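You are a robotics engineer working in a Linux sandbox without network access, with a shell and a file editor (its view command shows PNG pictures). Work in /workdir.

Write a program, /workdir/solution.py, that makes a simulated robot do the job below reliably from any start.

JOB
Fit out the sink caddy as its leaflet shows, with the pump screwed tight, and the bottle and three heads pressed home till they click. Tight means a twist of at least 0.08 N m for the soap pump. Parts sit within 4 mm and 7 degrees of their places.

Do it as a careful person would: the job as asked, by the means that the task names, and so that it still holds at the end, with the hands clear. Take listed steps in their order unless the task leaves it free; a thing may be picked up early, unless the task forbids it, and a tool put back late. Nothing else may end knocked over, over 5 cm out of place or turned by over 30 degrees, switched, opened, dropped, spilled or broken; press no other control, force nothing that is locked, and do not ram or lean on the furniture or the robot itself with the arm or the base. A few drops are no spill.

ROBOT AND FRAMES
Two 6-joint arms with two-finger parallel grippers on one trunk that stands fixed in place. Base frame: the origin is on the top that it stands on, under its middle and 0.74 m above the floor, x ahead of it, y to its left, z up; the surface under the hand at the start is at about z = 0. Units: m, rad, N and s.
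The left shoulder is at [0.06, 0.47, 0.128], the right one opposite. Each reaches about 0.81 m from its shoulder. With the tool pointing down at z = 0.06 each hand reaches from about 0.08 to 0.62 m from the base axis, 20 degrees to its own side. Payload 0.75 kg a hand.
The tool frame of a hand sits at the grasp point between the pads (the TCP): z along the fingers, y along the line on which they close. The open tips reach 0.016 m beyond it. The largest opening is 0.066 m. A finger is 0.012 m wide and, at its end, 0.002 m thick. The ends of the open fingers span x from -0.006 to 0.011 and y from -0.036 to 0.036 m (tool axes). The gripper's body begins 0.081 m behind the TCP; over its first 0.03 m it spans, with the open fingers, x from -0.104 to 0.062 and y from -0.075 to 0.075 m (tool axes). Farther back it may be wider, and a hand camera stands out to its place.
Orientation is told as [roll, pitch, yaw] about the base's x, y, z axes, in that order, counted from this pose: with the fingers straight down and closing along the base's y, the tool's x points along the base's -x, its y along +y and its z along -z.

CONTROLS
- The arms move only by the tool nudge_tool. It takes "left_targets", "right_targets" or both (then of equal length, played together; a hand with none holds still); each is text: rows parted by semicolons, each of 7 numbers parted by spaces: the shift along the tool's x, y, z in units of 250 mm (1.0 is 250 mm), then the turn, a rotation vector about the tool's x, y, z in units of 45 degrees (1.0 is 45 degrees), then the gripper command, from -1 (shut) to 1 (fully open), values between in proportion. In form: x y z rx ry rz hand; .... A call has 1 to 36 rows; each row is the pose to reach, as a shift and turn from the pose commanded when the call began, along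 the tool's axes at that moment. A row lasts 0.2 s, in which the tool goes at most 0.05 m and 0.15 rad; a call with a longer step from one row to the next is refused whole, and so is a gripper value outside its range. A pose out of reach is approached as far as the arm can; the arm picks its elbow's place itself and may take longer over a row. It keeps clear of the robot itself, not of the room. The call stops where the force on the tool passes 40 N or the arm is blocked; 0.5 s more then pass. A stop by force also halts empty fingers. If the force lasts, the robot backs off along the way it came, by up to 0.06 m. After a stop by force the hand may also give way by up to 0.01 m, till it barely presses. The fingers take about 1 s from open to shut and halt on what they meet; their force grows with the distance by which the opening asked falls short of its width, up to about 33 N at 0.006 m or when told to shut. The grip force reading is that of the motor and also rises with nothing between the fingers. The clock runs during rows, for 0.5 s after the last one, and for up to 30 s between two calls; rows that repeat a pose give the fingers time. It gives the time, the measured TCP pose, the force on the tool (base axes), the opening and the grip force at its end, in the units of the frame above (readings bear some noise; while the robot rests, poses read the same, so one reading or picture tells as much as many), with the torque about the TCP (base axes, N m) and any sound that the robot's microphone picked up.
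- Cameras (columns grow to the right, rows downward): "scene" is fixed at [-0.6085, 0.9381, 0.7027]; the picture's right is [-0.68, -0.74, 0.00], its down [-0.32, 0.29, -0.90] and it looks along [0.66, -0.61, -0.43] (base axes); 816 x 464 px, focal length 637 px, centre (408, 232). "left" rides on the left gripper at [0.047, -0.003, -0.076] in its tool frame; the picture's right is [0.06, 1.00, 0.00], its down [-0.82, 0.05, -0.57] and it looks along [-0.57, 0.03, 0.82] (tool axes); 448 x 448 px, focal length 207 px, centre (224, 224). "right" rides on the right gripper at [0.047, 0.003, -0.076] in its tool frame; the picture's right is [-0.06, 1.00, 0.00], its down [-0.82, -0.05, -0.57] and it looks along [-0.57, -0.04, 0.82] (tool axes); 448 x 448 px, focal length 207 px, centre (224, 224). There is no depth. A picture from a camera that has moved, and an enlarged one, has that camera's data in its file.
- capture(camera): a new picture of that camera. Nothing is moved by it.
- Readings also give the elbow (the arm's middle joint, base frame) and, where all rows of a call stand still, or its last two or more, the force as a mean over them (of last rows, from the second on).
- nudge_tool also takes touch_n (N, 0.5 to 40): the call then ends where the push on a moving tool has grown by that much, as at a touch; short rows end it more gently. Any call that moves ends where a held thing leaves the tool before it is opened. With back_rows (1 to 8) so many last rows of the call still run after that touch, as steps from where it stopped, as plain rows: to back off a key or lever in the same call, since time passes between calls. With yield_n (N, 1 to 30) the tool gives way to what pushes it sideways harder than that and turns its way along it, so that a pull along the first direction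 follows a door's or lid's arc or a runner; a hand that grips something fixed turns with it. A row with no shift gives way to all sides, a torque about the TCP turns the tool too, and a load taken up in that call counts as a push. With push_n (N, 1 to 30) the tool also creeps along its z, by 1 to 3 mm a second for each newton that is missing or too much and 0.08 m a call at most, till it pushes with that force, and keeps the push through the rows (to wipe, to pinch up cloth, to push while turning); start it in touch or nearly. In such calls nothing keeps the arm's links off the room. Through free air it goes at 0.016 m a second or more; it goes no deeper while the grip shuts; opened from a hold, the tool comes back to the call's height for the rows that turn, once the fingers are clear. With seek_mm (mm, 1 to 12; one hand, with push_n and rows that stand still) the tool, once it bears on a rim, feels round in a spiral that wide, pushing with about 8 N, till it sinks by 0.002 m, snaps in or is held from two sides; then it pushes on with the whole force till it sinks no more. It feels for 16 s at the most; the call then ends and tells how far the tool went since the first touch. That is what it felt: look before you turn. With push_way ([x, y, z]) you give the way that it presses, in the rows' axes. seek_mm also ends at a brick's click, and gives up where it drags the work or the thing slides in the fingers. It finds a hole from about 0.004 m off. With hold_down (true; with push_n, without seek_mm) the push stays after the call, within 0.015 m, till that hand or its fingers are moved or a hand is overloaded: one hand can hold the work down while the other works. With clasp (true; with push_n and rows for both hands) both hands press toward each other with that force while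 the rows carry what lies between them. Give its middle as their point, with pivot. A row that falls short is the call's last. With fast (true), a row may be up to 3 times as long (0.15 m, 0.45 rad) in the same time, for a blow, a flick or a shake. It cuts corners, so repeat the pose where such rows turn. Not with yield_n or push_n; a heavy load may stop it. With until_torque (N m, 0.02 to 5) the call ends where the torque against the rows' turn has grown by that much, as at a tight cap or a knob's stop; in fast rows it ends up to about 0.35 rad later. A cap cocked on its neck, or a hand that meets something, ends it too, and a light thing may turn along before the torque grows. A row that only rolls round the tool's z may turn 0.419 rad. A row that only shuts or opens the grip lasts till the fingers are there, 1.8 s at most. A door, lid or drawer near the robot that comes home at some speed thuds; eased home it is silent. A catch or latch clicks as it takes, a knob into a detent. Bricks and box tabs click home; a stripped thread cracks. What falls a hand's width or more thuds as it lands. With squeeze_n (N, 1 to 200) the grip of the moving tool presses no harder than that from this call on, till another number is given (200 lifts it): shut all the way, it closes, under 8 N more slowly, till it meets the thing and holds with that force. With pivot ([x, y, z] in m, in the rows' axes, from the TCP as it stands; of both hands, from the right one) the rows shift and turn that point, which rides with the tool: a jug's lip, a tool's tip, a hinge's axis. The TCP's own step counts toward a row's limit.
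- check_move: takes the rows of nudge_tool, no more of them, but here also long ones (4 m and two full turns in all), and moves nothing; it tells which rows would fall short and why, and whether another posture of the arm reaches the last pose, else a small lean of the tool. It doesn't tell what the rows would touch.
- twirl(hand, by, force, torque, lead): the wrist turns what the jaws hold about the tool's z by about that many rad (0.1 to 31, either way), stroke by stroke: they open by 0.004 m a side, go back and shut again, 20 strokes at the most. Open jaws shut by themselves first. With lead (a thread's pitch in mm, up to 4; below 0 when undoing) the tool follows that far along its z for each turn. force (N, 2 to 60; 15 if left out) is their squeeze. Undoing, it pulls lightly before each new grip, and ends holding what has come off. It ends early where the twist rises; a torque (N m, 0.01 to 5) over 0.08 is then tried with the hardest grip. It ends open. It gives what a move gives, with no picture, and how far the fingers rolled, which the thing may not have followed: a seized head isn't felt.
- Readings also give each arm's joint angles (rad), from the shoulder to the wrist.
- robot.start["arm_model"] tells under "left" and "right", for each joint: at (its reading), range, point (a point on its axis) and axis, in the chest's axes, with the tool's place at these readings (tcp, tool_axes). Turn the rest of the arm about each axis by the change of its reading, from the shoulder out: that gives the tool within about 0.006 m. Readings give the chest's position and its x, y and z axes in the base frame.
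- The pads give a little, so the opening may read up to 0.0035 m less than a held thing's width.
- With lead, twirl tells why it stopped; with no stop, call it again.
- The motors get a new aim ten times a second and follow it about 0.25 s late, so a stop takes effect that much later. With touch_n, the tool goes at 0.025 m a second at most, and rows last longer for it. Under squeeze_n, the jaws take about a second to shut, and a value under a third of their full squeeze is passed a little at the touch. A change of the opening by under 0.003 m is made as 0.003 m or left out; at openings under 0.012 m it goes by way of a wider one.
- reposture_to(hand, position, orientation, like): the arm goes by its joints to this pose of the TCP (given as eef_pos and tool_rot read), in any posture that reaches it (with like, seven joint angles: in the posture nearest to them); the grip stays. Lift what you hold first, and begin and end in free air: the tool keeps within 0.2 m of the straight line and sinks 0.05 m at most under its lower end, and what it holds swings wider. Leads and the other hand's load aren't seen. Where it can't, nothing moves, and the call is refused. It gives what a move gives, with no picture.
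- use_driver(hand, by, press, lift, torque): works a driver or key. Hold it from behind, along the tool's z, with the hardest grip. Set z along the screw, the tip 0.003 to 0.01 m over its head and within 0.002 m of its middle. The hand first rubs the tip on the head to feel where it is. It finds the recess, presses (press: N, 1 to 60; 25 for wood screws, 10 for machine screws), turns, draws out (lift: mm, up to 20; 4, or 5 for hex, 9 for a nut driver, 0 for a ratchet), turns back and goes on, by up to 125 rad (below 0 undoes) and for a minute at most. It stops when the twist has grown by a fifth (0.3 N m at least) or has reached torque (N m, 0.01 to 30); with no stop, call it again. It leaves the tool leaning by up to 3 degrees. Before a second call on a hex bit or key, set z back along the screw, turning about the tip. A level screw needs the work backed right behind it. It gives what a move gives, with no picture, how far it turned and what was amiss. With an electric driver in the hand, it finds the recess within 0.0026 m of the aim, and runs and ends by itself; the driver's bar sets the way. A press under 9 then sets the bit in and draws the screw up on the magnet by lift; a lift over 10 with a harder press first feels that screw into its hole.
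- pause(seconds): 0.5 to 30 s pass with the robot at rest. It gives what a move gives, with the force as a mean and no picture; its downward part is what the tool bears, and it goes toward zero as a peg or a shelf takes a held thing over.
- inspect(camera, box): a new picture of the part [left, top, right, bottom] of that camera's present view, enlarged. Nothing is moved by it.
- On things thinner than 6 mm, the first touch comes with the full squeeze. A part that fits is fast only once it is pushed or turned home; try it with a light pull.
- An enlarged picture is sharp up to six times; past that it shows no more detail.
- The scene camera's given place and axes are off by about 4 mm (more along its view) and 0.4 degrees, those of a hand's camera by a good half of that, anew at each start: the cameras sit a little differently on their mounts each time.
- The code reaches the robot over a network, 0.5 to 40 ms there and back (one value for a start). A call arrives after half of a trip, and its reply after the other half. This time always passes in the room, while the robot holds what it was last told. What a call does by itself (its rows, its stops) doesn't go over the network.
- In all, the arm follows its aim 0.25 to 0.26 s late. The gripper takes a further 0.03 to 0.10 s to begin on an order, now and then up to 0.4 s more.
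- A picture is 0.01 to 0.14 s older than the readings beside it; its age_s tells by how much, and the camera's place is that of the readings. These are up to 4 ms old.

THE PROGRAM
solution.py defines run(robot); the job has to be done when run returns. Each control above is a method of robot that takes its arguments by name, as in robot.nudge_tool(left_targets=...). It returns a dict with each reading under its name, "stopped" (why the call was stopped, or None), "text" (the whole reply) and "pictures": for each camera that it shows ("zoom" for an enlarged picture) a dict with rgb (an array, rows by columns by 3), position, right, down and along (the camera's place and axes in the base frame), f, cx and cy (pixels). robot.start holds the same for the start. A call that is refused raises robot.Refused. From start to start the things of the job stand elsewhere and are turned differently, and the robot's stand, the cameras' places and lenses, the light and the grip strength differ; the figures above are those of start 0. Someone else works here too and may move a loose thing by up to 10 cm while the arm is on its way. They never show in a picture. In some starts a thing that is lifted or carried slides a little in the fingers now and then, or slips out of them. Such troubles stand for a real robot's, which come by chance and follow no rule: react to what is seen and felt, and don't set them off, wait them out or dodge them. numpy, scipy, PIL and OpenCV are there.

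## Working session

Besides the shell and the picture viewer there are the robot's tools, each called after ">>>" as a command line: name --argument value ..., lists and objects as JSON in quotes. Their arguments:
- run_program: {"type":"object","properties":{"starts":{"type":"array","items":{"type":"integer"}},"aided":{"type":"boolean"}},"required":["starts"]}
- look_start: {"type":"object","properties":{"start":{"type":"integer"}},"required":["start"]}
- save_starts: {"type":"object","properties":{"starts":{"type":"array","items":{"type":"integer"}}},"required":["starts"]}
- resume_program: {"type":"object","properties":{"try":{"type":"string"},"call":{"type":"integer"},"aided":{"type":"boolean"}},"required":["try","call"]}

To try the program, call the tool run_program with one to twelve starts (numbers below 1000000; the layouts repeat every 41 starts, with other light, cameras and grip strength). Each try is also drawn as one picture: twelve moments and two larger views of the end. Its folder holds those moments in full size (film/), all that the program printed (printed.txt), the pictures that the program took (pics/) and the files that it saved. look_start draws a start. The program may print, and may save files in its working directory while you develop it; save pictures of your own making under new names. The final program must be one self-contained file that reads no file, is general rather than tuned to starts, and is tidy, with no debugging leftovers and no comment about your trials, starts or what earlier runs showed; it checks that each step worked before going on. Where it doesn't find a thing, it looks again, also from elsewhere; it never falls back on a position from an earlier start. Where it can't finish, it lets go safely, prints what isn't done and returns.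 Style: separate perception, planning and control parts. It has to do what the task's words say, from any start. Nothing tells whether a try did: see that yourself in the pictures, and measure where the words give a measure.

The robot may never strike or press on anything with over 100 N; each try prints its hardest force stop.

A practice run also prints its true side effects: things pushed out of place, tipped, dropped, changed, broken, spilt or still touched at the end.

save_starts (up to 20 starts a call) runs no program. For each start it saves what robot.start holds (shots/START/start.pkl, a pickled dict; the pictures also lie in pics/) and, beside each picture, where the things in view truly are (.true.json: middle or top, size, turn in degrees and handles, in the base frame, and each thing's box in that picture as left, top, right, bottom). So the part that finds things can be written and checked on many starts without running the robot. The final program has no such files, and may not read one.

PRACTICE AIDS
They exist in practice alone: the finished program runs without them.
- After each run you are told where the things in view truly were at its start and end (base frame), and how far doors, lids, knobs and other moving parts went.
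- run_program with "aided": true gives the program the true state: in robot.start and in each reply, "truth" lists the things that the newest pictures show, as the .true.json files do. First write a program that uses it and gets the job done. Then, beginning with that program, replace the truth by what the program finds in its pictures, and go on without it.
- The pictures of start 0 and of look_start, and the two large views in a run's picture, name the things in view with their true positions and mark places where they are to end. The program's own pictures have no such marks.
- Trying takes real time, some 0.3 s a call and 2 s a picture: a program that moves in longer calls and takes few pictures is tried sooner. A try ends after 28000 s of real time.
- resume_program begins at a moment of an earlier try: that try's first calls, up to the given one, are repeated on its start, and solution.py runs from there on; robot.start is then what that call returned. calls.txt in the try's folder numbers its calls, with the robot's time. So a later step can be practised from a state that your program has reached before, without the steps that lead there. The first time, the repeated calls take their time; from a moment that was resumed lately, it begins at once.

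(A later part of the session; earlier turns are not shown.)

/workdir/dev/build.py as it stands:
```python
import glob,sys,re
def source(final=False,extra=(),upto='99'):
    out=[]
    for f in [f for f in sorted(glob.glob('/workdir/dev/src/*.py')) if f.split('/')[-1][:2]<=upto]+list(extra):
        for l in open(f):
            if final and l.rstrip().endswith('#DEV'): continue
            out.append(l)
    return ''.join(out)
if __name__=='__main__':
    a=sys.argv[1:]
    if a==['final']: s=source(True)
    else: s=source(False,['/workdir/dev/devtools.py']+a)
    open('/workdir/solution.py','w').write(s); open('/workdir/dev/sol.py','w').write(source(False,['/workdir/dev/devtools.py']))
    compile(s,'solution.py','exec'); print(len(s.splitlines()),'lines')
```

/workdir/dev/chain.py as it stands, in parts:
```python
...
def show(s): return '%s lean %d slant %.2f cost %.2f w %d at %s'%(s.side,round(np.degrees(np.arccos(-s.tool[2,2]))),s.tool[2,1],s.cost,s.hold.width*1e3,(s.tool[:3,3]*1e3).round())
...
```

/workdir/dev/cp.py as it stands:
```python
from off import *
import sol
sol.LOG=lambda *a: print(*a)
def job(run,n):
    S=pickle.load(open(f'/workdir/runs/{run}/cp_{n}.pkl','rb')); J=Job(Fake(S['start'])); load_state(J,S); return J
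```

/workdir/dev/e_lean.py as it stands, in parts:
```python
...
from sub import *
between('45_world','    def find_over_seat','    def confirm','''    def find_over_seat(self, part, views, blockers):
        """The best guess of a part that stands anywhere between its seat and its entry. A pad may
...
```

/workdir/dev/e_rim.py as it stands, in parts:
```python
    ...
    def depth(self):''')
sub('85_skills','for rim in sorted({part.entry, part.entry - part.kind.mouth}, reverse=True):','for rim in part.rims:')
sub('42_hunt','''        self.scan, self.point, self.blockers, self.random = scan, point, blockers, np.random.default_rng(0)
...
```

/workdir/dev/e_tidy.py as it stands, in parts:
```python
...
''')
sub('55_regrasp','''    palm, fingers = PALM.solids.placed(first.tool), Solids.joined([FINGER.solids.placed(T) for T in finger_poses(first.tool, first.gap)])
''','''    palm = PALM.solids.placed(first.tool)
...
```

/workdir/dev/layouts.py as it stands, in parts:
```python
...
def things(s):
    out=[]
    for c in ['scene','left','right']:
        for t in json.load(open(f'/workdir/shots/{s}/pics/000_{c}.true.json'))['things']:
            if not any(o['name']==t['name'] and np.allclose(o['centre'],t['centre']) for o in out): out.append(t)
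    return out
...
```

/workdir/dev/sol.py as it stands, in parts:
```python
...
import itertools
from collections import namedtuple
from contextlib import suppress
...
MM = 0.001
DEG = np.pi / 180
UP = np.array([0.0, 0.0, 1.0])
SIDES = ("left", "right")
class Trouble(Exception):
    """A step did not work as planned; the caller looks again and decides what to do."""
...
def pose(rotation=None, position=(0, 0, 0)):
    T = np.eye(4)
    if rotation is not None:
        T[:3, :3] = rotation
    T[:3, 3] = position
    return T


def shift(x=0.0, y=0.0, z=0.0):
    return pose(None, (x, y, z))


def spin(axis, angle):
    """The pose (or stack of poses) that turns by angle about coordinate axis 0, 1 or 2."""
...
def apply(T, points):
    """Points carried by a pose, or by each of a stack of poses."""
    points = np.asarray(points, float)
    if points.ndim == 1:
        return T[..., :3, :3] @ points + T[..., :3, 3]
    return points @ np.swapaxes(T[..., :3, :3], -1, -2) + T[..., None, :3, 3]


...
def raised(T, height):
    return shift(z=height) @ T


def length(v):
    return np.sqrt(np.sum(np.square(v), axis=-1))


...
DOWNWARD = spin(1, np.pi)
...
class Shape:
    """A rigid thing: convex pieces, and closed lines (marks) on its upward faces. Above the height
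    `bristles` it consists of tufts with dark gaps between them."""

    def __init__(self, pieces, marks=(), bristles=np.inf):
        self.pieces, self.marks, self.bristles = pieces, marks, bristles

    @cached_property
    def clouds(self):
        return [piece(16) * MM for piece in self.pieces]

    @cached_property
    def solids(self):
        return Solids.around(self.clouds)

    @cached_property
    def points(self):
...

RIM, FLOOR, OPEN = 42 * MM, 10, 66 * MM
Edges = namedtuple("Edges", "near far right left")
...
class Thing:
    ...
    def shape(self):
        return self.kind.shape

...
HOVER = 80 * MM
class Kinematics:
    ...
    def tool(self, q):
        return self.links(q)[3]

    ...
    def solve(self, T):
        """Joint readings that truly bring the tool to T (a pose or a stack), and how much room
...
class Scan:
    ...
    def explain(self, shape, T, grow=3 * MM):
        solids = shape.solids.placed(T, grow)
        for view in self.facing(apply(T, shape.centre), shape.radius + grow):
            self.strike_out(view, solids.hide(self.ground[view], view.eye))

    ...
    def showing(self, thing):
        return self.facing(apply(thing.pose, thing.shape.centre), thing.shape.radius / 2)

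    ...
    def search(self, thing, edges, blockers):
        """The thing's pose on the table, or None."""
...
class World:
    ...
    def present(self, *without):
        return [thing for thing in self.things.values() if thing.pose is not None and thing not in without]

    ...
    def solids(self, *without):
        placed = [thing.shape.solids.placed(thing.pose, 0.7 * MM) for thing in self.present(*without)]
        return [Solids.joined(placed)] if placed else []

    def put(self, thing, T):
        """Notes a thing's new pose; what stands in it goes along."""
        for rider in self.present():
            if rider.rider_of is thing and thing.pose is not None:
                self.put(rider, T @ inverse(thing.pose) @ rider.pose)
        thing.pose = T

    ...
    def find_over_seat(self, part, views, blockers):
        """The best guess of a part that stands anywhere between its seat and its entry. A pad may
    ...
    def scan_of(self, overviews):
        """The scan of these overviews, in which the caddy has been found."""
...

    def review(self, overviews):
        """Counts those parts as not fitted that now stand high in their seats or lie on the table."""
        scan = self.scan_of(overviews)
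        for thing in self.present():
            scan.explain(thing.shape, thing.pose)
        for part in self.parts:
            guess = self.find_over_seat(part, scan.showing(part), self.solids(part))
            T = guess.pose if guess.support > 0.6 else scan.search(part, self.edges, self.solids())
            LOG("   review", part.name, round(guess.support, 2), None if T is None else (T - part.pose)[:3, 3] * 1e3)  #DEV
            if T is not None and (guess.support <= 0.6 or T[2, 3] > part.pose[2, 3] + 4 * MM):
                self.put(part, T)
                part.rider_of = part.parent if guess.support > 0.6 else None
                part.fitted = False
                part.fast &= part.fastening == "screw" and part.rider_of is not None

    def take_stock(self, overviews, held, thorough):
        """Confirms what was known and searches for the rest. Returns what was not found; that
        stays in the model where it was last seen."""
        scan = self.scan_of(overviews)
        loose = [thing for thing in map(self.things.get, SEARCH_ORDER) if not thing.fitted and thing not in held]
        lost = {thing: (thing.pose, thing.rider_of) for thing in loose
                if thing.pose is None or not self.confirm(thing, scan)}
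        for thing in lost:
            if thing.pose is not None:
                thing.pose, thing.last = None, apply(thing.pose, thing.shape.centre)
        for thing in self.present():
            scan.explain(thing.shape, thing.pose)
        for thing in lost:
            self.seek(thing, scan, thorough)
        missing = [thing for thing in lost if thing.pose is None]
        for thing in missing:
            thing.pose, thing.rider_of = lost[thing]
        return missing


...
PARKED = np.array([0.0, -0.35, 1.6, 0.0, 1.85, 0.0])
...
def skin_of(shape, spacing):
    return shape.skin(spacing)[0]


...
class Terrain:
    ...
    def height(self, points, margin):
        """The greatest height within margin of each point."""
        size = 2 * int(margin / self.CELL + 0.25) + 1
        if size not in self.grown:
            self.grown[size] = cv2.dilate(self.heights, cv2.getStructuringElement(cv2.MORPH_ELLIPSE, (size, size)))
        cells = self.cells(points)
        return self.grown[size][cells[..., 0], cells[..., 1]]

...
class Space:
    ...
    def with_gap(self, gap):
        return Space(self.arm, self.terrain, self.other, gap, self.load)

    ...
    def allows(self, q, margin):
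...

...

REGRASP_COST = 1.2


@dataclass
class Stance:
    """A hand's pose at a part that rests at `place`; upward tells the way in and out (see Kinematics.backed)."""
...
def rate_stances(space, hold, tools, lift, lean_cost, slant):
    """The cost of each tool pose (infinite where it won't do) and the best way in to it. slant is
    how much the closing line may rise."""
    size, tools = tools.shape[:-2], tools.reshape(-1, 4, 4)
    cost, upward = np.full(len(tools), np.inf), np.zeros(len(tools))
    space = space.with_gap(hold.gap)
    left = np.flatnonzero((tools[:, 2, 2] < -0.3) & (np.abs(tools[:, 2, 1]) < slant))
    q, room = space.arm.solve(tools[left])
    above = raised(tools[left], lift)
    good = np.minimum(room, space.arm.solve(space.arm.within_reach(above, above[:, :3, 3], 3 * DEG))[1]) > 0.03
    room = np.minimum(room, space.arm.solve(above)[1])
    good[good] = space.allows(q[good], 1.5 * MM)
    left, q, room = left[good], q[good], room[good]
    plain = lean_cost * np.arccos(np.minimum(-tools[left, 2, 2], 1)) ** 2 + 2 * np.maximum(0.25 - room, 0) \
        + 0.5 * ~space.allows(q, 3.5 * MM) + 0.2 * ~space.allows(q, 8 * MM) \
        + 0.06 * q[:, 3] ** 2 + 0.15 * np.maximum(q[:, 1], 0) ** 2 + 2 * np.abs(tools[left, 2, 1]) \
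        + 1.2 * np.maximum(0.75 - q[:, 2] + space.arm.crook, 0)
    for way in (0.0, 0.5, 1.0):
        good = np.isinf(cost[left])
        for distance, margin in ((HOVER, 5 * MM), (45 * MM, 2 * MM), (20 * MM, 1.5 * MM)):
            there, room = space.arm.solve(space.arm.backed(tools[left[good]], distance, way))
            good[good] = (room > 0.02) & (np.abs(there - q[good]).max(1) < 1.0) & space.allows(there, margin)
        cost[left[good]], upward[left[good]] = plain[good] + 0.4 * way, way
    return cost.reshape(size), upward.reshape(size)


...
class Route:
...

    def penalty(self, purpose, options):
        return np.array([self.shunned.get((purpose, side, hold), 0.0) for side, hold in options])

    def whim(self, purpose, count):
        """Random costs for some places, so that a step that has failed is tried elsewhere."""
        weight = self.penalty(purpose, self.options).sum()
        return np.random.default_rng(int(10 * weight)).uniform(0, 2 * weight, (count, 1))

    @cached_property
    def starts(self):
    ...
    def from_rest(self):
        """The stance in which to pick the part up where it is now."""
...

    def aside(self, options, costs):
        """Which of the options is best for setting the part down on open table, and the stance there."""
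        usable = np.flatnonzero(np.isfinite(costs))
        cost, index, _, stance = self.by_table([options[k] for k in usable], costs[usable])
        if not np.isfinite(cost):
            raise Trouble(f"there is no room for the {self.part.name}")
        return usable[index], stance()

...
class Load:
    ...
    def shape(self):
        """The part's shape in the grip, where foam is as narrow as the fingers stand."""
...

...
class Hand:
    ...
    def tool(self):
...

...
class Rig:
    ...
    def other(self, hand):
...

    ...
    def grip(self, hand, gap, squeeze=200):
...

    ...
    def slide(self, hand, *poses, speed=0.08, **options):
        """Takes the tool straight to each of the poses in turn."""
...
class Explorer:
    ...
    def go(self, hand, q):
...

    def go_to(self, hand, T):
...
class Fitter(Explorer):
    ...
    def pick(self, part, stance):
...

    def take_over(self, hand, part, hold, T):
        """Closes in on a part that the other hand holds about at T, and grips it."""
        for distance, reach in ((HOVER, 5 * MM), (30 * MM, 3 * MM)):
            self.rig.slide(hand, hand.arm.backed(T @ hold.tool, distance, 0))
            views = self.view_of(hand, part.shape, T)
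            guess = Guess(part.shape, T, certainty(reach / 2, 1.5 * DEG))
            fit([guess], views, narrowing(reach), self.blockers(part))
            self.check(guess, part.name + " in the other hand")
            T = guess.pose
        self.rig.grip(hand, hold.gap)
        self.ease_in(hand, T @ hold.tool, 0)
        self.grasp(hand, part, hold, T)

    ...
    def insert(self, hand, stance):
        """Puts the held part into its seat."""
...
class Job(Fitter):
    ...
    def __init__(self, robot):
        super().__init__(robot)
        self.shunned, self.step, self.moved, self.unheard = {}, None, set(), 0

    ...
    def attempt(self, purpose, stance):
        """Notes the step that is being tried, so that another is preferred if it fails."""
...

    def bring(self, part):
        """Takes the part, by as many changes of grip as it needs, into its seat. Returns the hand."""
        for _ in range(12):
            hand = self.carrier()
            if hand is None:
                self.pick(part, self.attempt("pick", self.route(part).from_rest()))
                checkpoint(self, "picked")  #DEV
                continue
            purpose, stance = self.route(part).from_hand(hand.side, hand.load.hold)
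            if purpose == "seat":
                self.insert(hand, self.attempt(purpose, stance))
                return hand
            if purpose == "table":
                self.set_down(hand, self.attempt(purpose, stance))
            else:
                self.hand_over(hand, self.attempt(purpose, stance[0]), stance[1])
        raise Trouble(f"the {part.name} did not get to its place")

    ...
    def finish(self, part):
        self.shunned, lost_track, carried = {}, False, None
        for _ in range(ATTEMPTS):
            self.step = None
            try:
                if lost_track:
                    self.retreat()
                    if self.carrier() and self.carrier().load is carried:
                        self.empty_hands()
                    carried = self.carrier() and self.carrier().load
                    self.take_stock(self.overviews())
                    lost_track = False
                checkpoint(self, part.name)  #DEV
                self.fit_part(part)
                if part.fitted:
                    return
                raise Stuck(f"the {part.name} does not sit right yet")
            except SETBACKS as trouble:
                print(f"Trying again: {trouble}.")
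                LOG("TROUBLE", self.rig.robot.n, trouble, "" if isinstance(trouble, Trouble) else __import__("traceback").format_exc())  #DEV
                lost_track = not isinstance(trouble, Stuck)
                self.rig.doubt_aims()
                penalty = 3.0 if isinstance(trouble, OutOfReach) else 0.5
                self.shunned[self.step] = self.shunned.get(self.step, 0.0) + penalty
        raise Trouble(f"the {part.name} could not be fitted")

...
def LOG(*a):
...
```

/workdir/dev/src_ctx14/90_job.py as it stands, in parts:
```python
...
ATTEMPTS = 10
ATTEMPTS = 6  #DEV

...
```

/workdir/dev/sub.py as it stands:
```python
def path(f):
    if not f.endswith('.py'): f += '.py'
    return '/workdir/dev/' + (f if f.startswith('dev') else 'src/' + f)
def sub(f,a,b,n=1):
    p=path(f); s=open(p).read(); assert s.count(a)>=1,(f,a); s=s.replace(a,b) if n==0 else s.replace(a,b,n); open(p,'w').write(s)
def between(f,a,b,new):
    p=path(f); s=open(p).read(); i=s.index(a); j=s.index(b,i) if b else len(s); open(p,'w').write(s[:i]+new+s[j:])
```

```bash
cd /workdir; python3 - <<'E'
import sys; sys.path.insert(0,'dev')
from sub import *
sub('55_regrasp',"""        + 1.2 * np.maximum(0.75 - q[:, 2] + space.arm.crook, 0)
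""","""        + np.interp(q[:, 2] - space.arm.crook, *STRETCH_COST)
""")
sub('55_regrasp',"""REGRASP_COST = 1.2
""","""REGRASP_COST = 1.2
# Bends of the elbow and their costs: a nearly straight arm moves in jerks.
STRETCH_COST = (0.2, 0.48, 0.75), (3.0, 0.33, 0.0)
""")
between('55_regrasp',"    def penalty(self","    @cached_property\n    def starts",'''    def penalty(self, purpose, options):
        return np.array([self.shunned[purpose, side, hold] + self.shunned[purpose, side] for side, hold in options])

    def whim(self, purpose, count):
        """Random costs for some places, so that a step that has failed is tried elsewhere."""
        weight = sum(self.shunned[purpose, side] for side in SIDES)
        return np.random.default_rng(int(10 * weight)).uniform(0, 3 * weight, (count, 1))

''')
sub('55_regrasp','''    def aside(self, options, costs):''','''    def shoves(self):
        """Ways to push the part onto open table: their costs and where the fingertips begin and end."""
        terrain, skin = self.spaces["left"].terrain, apply(self.part.pose, skin_of(self.kind.shape, 6 * MM))
        centre, top = skin.mean(0), skin[:, 2].max()
        for way, distance in itertools.product(spin(2, np.arange(0, 360, 15) * DEG)[:, :3, 0], (0.05, 0.09, 0.14)):
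            swept = skin + np.linspace(0, distance, 15)[1:, None, None] * way
            rammed = np.mean(swept[..., 2] < terrain.height(swept, 0) - 3 * MM)
            room = np.mean([terrain.height(swept[-1], margin * MM) < 3 * MM for margin in (12, 24, 40)])
            behind = np.max((centre - skin) @ way) + 12 * MM
            tips = centre + np.linspace(-behind - 0.3 * np.ptp(skin[:, 2]), distance - behind + 8 * MM, 30)[:, None] * way
            tips[:, 2] = height = max(terrain.height(tips, 10 * MM).max() + 6 * MM, top - 75 * MM)
            if height < top - 5 * MM:
                outward = length(tips[-1, :2] - [0.28, 0]) - length(tips[0, :2] - [0.28, 0])
                yield 40 * rammed - 2 * room + 3 * distance + 2 * outward + 15 * max(height - centre[2], 0), tips[[0, -1]]

    def shove(self):
        """The best stance from which shut fingers can push the part onto open table, and their last pose."""
        shoves = list(self.shoves())
        costs = np.array([cost for cost, _ in shoves]) + self.whim("shove", len(shoves))[:, 0]
        for cost, tips in (shoves[k] for k in np.argsort(costs)):
            heading = np.arctan2(*(tips[1] - tips[0])[1::-1])
            for side, roll in itertools.product(SIDES[::1 if tips[0, 1] > 0 else -1], (90, -90, 0, 180)):
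                first, last = (shift(*tip + FINGER_TIP * UP) @ spin(2, heading + roll * DEG) @ DOWNWARD for tip in tips)
                space = self.spaces[side].with_gap(0)
                q, room = space.arm.solve(np.array([raised(first, HOVER), first, last, raised(last, HOVER)]))
                if room.min() > 0.1 and np.ptp(q, axis=0).max() < 1 and space.allows(q, 3 * MM).all():
                    return Stance(side, None, first, self.part.pose, 1.0, cost), last
        raise Trouble(f"the {self.part.name} can be neither taken nor pushed")

    def aside(self, options, costs):''')
sub('10_shapes',"RIM, FLOOR, OPEN = 42 * MM, 10, 66 * MM","RIM, FLOOR, OPEN, FINGER_TIP = 42 * MM, 10, 66 * MM, 16.5 * MM")
sub('85_skills','''    def take_over(self, hand, part, hold, T):''','''    def shove(self, part, stance, last):
        """Pushes a part along with the shut fingertips, from the stance to the last pose."""
        hand = self.rig.hands[stance.side]
        self.go(self.rig.other(hand), PARKED)
        self.go_to(hand, raised(stance.tool, HOVER))
        self.rig.grip(hand, 0)
        self.rig.slide(hand, stance.tool, touch_n=8)
        self.rig.slide(hand, last, touch_n=12)
        part.pose, part.perched = shift(*(last - stance.tool)[:3, 3]) @ part.pose, False
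        self.rig.slide(hand, raised(hand.tool, HOVER))

    def take_over(self, hand, part, hold, T):''')
sub('90_job','''    def bring(self, part):''','''    def pick_up(self, part):
        """Picks the part up for its way to the seat. Where it has none, it is pushed onto open table."""
        route = self.route(part)
        try:
            stance = route.from_rest()
        except Trouble:
            if part.rider_of is None:
                stance, last = route.shove()
                self.shove(part, self.attempt("shove", stance), last)
            raise
        self.pick(part, self.attempt("pick", stance))

    def bring(self, part):''')
sub('90_job','''                self.pick(part, self.attempt("pick", self.route(part).from_rest()))
''','''                self.pick_up(part)
''')
sub('90_job',"self.shunned, self.step, self.moved, self.unheard = {}, None, set(), 0","self.shunned, self.step, self.moved, self.unheard = Counter(), (), set(), 0")
sub('90_job',"self.shunned, lost_track, carried = {}, False, None","self.shunned, lost_track, carried = Counter(), False, None")
sub('90_job',"            self.step = None\n","            self.step = ()\n")
sub('90_job','''                penalty = 3.0 if isinstance(trouble, OutOfReach) else 0.5
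                self.shunned[self.step] = self.shunned.get(self.step, 0.0) + penalty
''','''                self.shunned[self.step] += 3.0 if isinstance(trouble, OutOfReach) else 0.4
                self.shunned[self.step[:2]] += 0.3
''')
sub('00_head',"from collections import namedtuple","from collections import Counter, namedtuple")
between('45_world','    def review(self','    def take_stock','''    def review(self, overviews):
        """Counts those parts as not fitted that are not seen in their seats or now stand high in them."""
        scan = self.scan_of(overviews)
        for thing in self.present():
            scan.explain(thing.shape, thing.pose)
        for part in self.parts:
            guess = self.find_over_seat(part, scan.showing(part), self.solids(part))
            seen = guess.support > 0.6
            LOG("   review", part.name, round(guess.support, 2), (guess.pose - part.pose)[:3, 3] * 1e3)  #DEV
            part.fitted = seen and guess.pose[2, 3] < part.pose[2, 3] + 4 * MM
            T = guess.pose if seen else scan.search(part, self.edges, self.solids())
            if not part.fitted and T is not None:
                self.put(part, T)
                part.rider_of = part.parent if seen else None
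                part.fast &= seen and part.fastening == "screw"

''')
E
grep -n "HOVER =" dev/src/*; grep -B3 -A8 "review cup head 0.0" runs/0[67]*/log.txt | cut -c1-200; python3 dev/build.py; cat > dev/t83.py <<'E'
from chain import *
J=job('078_start235',358); p=J.world.things['bottle']; t=time.time(); R=J.route(p); print(apply(p.pose,p.shape.centre),p.pose[:3,:3].round(2)); 
for n,t_ in J.world.things.items():
    if t_.pose is not None: print(n,apply(t_.pose,t_.shape.centre)*1e3)
for c,tips in sorted(R.shoves(),key=lambda e:e[0])[:8]: print(round(c,2),tips.ravel()*1e3)
s,l=R.shove(); print(show.__name__,s.side,s.tool[:3,3],l[:3,3],time.time()-t)
E
cd dev; python3 t83.py
```

```text
dev/src/20_kinematics.py:7:HOVER = 80 * MM
runs/070_start44/log.txt-   review dish handle 0.87 [-1.13 -0.37 -1.73]
runs/070_start44/log.txt-   review cup handle 0.97 [ 0.13 -0.1   0.85]
runs/070_start44/log.txt-   review dish head 0.81 [-0.17 -0.61  0.03]
runs/070_start44/log.txt:   review cup head 0.0 None
runs/070_start44/log.txt-   review blue pad 0.78 [ 0.53  2.27 -1.11]
runs/070_start44/log.txt-   review yellow pad 0.8 [-2.3  -0.46 -1.03]
runs/070_start44/log.txt-   review red pad 0.79 [-2.63  2.22  0.48]
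runs/070_start44/log.txt-CHECKPOINT end 1114 t 1583.3 cpu 122
runs/070_start44/log.txt-END 1115 1583.3 cpu 122
3272 lines
[0.21 0.2  0.04] [[ 0.39  0.32 -0.86]
 [-0.68 -0.54 -0.5 ]
 [-0.63  0.78  0.01]]
caddy [338.83 -53.11  21.08]
leaflet [572.91 -34.21 132.5 ]
block [404.4  300.89  33.95]
first divider [331.3  -14.92  38.37]
second divider [337.42 -49.03  38.86]
bottle [213.29 203.84  37.49]
pump [334.98 493.5   17.  ]
pump head [ 185.66 -185.3    10.38]
dish handle [ 400.79 -251.38   53.5 ]
cup handle [ 391.9  -309.66   63.49]
dish head [ 266.31 -304.5    21.67]
cup head [ 468.8  -324.63   19.97]
blue pad [615.22 262.92  12.4 ]
yellow pad [219.85 282.58  12.4 ]
red pad [132.37 -55.7   12.41]
-2.01 [196.25 280.32  30.8  216.84 203.47  30.8 ]
-2.01 [181.59 265.64  30.8  221.37 196.75  30.8 ]
-2.0 [162.47 259.38   6.   218.72 203.13   6.  ]
-1.99 [216.27 289.78  30.8  216.27 210.22  30.8 ]
-1.96 [146.07 246.11   6.   214.97 206.33   6.  ]
-1.96 [239.04 290.54  30.8  218.45 213.7   30.8 ]
-1.93 [239.04 290.54  30.8  208.1  175.06  30.8 ]
-1.91 [260.28 281.8   30.8  220.51 212.9   30.8 ]
show left [0.2  0.28 0.05] [0.22 0.2  0.05] 0.23148751258850098
```

```bash
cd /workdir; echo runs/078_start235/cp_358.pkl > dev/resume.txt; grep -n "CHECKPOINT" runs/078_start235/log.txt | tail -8
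```

```text
107:CHECKPOINT bottle 213 t 324.2 cpu 30
116:CHECKPOINT picked 226 t 346.4 cpu 35
150:CHECKPOINT bottle 358 t 484.9 cpu 56
165:CHECKPOINT bottle 422 t 571.3 cpu 63
182:CHECKPOINT bottle 486 t 636.6 cpu 71
197:CHECKPOINT bottle 548 t 701.3 cpu 79
212:CHECKPOINT bottle 612 t 766.0 cpu 86
214:CHECKPOINT end 622 t 783.5 cpu 92
```

>>> resume_program --try "078_start235" --call 358 --aided true

```text
start 235: the program ran to its end; ended at 1791 s after 942 calls; force stops 0; side effects: none; picture: runs/080_start235/film.png
truly, at the start (base frame, m): sink caddy middle [0.345, -0.055, 0.021], turned -80.0 degrees; caddy divider middle [0.41, 0.345, 0.032], turned -90.0 degrees; caddy divider middle [0.41, 0.3, 0.032], turned -90.0 degrees; washing-up pad middle [0.618, 0.263, 0.013], turned 79.0 degrees; washing-up pad middle [0.227, 0.28, 0.013], turned 23.0 degrees; washing-up pad middle [0.138, -0.057, 0.013], turned 81.0 degrees; dish brush handle middle [0.406, -0.253, 0.054], turned -89.0 degrees; cup brush handle middle [0.398, -0.311, 0.064], turned -93.0 degrees; dish soap bottle middle [0.104, 0.154, 0.027], turned 6.0 degrees; soap pump middle [0.341, 0.492, 0.017], turned -48.0 degrees; pump head middle [0.192, -0.187, 0.011], turned -143.0 degrees; dish brush head middle [0.272, -0.306, 0.022], turned -22.0 degrees; cup brush head middle [0.475, -0.326, 0.02], turned 67.0 degrees; packing block middle [0.41, 0.3, 0.034], turned -90.0 degrees; caddy leaflet middle [0.576, -0.026, 0.133], turned -96.0 degrees
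truly, at the end (base frame, m): sink caddy middle [0.344, -0.053, 0.021], turned -80.0 degrees; caddy divider middle [0.342, -0.049, 0.038], turned 100.0 degrees; caddy divider middle [0.337, -0.014, 0.038], turned -80.0 degrees; washing-up pad middle [0.333, 0.003, 0.053], turned 99.0 degrees; washing-up pad middle [0.34, -0.033, 0.053], turned 100.0 degrees; washing-up pad middle [0.347, -0.066, 0.053], turned 101.0 degrees; dish brush handle middle [0.356, -0.115, 0.064], turned 3.0 degrees; cup brush handle middle [0.365, -0.169, 0.074], turned 178.0 degrees; dish soap bottle middle [0.324, 0.057, 0.058], turned 100.0 degrees; soap pump middle [0.324, 0.057, 0.083], turned -155.0 degrees; pump head middle [0.327, 0.044, 0.134], turned -80.0 degrees; dish brush head middle [0.355, -0.115, 0.127], turned 87.0 degrees; cup brush head middle [0.365, -0.169, 0.155], turned -159.0 degrees; packing block middle [0.41, 0.3, 0.034], turned -90.0 degrees
Trying again: no way was found to bring the bottle to its place.
Trying again: stopped in row 6 (right hand): the held thing left the tool; the commanded pose is now the measured one.
All parts are fitted.
snap pop snap snap snap snap
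```

```bash
cd /workdir; head -40 runs/080_start235/log.txt | cut -c1-160; python3 dev/ev.py 080
```

```text
CHECKPOINT bottle 358 t 484.9 cpu 1
   shove left lean 0 up 1.0 cost -2.01 [196.25 280.32  47.3 ]
TROUBLE 363 no way was found to bring the bottle to its place 
   confirm caddy 0.92 5.73 0.83
   confirm leaflet 0.57 2.8 0.85
   confirm block 0.87 3.12 0.94
   confirm bottle 0.09 1.25 -0.11
   confirm blue pad 0.6 0.75 0.5
   confirm yellow pad 0.84 1.03 0.69
   confirm red pad 0.73 0.89 0.61
   confirm cup head 0.8 1.05 0.96
   confirm cup handle 0.96 0.92 0.9
   confirm dish head 0.83 0.8 0.59
   confirm pump 0.88 1.12 0.87
   confirm dish handle 0.81 0.83 0.88
   confirm pump head 0.91 0.57 0.46
      candidate bottle [[250.19 163.14  26.78]] 159 0.85 0.94 2.34
      candidate bottle [[247.22 161.25  26.79]] 118 0.62 0.44 1.57
      candidate bottle [[238.26 155.64  26.79]] 175 0.75 0.77 2.06
   seek bottle [250.19 163.14  26.78]
      candidate blue pad [[612.3  263.41  12.4 ]] 124 0.52 0.76 1.12
      candidate blue pad [[600.25 261.97  27.6 ]] -165 0.51 0.69 1.22
   seek blue pad [612.3  263.41  12.4 ]
CHECKPOINT bottle 427 t 572.3 cpu 9
   route bottle seat 0.75
   pick left lean 48 up 0.0 cost 0.24 [263.07 171.26  28.79]
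  [1] bottle sup 1.00 seen 386 moved [-0.4 -0.7  0. ] mm [-0.   0.   0.2] deg
   call 431 check_move None {'every row is in reach': ''}
  [2] bottle sup 1.00 seen 380 moved [-0.4  0.1  0. ] mm [-0.   0.  -0.1] deg
   eased in [ 0.1  -0.04  0.47] [-1.7  1.5  0.6]
   grasp gap 0.0531
  [3] bottle in the hand sup 1.00 seen 346 moved [0.5 0.4 0.6] mm [-0.3  0.1  0.2] deg
CHECKPOINT picked 443 t 597.9 cpu 14
   route bottle seat 0.51
   seat left lean 42 up 0.0 cost 0.51 [317.1   57.88  73.27]
  [4] bottle in the hand sup 0.98 seen 344 moved [0.  0.  0.1] mm [ 0.  -0.2  0.1] deg
  [5] caddy sup 0.89 seen 1100 moved [-0.4  0.   0. ] mm [-0.   0.  -0.2] deg
  [6] caddy sup 0.91 seen 1766 moved [ 0.2 -0.7 -0.6] mm [-0.  -0.   0.1] deg
  [7] bottle sup 0.98 seen 1238 moved [ 0.1 -0.3 -0.5] mm [-0.5  0.  -0. ] deg
   at 4.0 [-0.34  0.69 36.27] [-0.2  1.2 -1.2]
== 080_start235 END 1300 1791.2 cpu 92
   Trying again: no way was found to bring the bottle to its place. | Trying again: stopped in row 6 (right hand): the held thing left the tool; the commanded pose is now the measured one. | All parts are fitted. | snap pop snap snap snap snap
   worst 1.7 mm 1 deg; []
```

```bash
cd /workdir; : > dev/resume.txt; sed -i 's/^ATTEMPTS = 6  #DEV/ATTEMPTS = 8  #DEV/' dev/src/90_job.py; python3 dev/build.py; cat dev/ev.py
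```

```text
3272 lines
import sys,glob,pickle,re,numpy as np
WANT={'caddy divider':[(-39.5,38),(-4.5,38)],'washing-up pad':[(-57,53),(-22,53),(13,53)],'dish soap bottle':[(-113,58)],'soap pump':[(-113,83)],'pump head':[(-99.5,133.3)],
'dish brush handle':[(62,63.5)],'cup brush handle':[(118,73.5)],'dish brush head':[(62,126.7)],'cup brush head':[(118,155)]}
def judge(T):
    c=next(t for t in T if t['name']=='sink caddy'); a=np.radians(c['yaw']); R=np.array([[np.cos(a),np.sin(a),0],[-np.sin(a),np.cos(a),0],[0,0,1]]); out=[]
    for n,W in WANT.items():
        G=sorted([((R@(np.array(t['centre'])-[*c['centre'][:2],0]))*1e3,t) for t in T if t['name']==n],key=lambda x:x[0][0])
        if len(G)!=len(W): out.append((n,99,0,0,None)); continue
        for (p,t),(x,z) in zip(G,W):
            per={'caddy divider':180,'washing-up pad':180,'dish soap bottle':90,'pump head':360}.get(n); yaw=(t['yaw']-c['yaw']+per/2)%per-per/2 if per else 0
            d=p-[x,0,z]; out.append((n,np.linalg.norm(d),yaw,min(t['tilt'],180-t['tilt']),d.round(1)))
    return out
if __name__=='__main__':
  for run in sorted(glob.glob('/workdir/runs/%03d_start*'%int(sys.argv[1])),key=lambda r:int(r.split('start')[1])):
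    L=open(run+'/log.txt').read(); print('==',run.split('/')[-1],(re.findall('END.*',L) or ['running'])[0])
    try: print('  ',open(run+'/printed.txt').read().strip().replace('\n',' | ')[:600])
    except Exception: pass
    try: TT=pickle.load(open(run+'/truths.pkl','rb'))
    except Exception: continue
    if not TT: continue
    T=max((t for n,t in TT[-40:][::-1]),key=len); J=judge(T)
    print('   worst %.1f mm %.0f deg;'%(max(j[1] for j in J),max(np.hypot(j[2],j[3]) for j in J)),[(j[0],j[4],j[2],j[3]) for j in J if j[1]>3 or np.hypot(j[2],j[3])>4])
```

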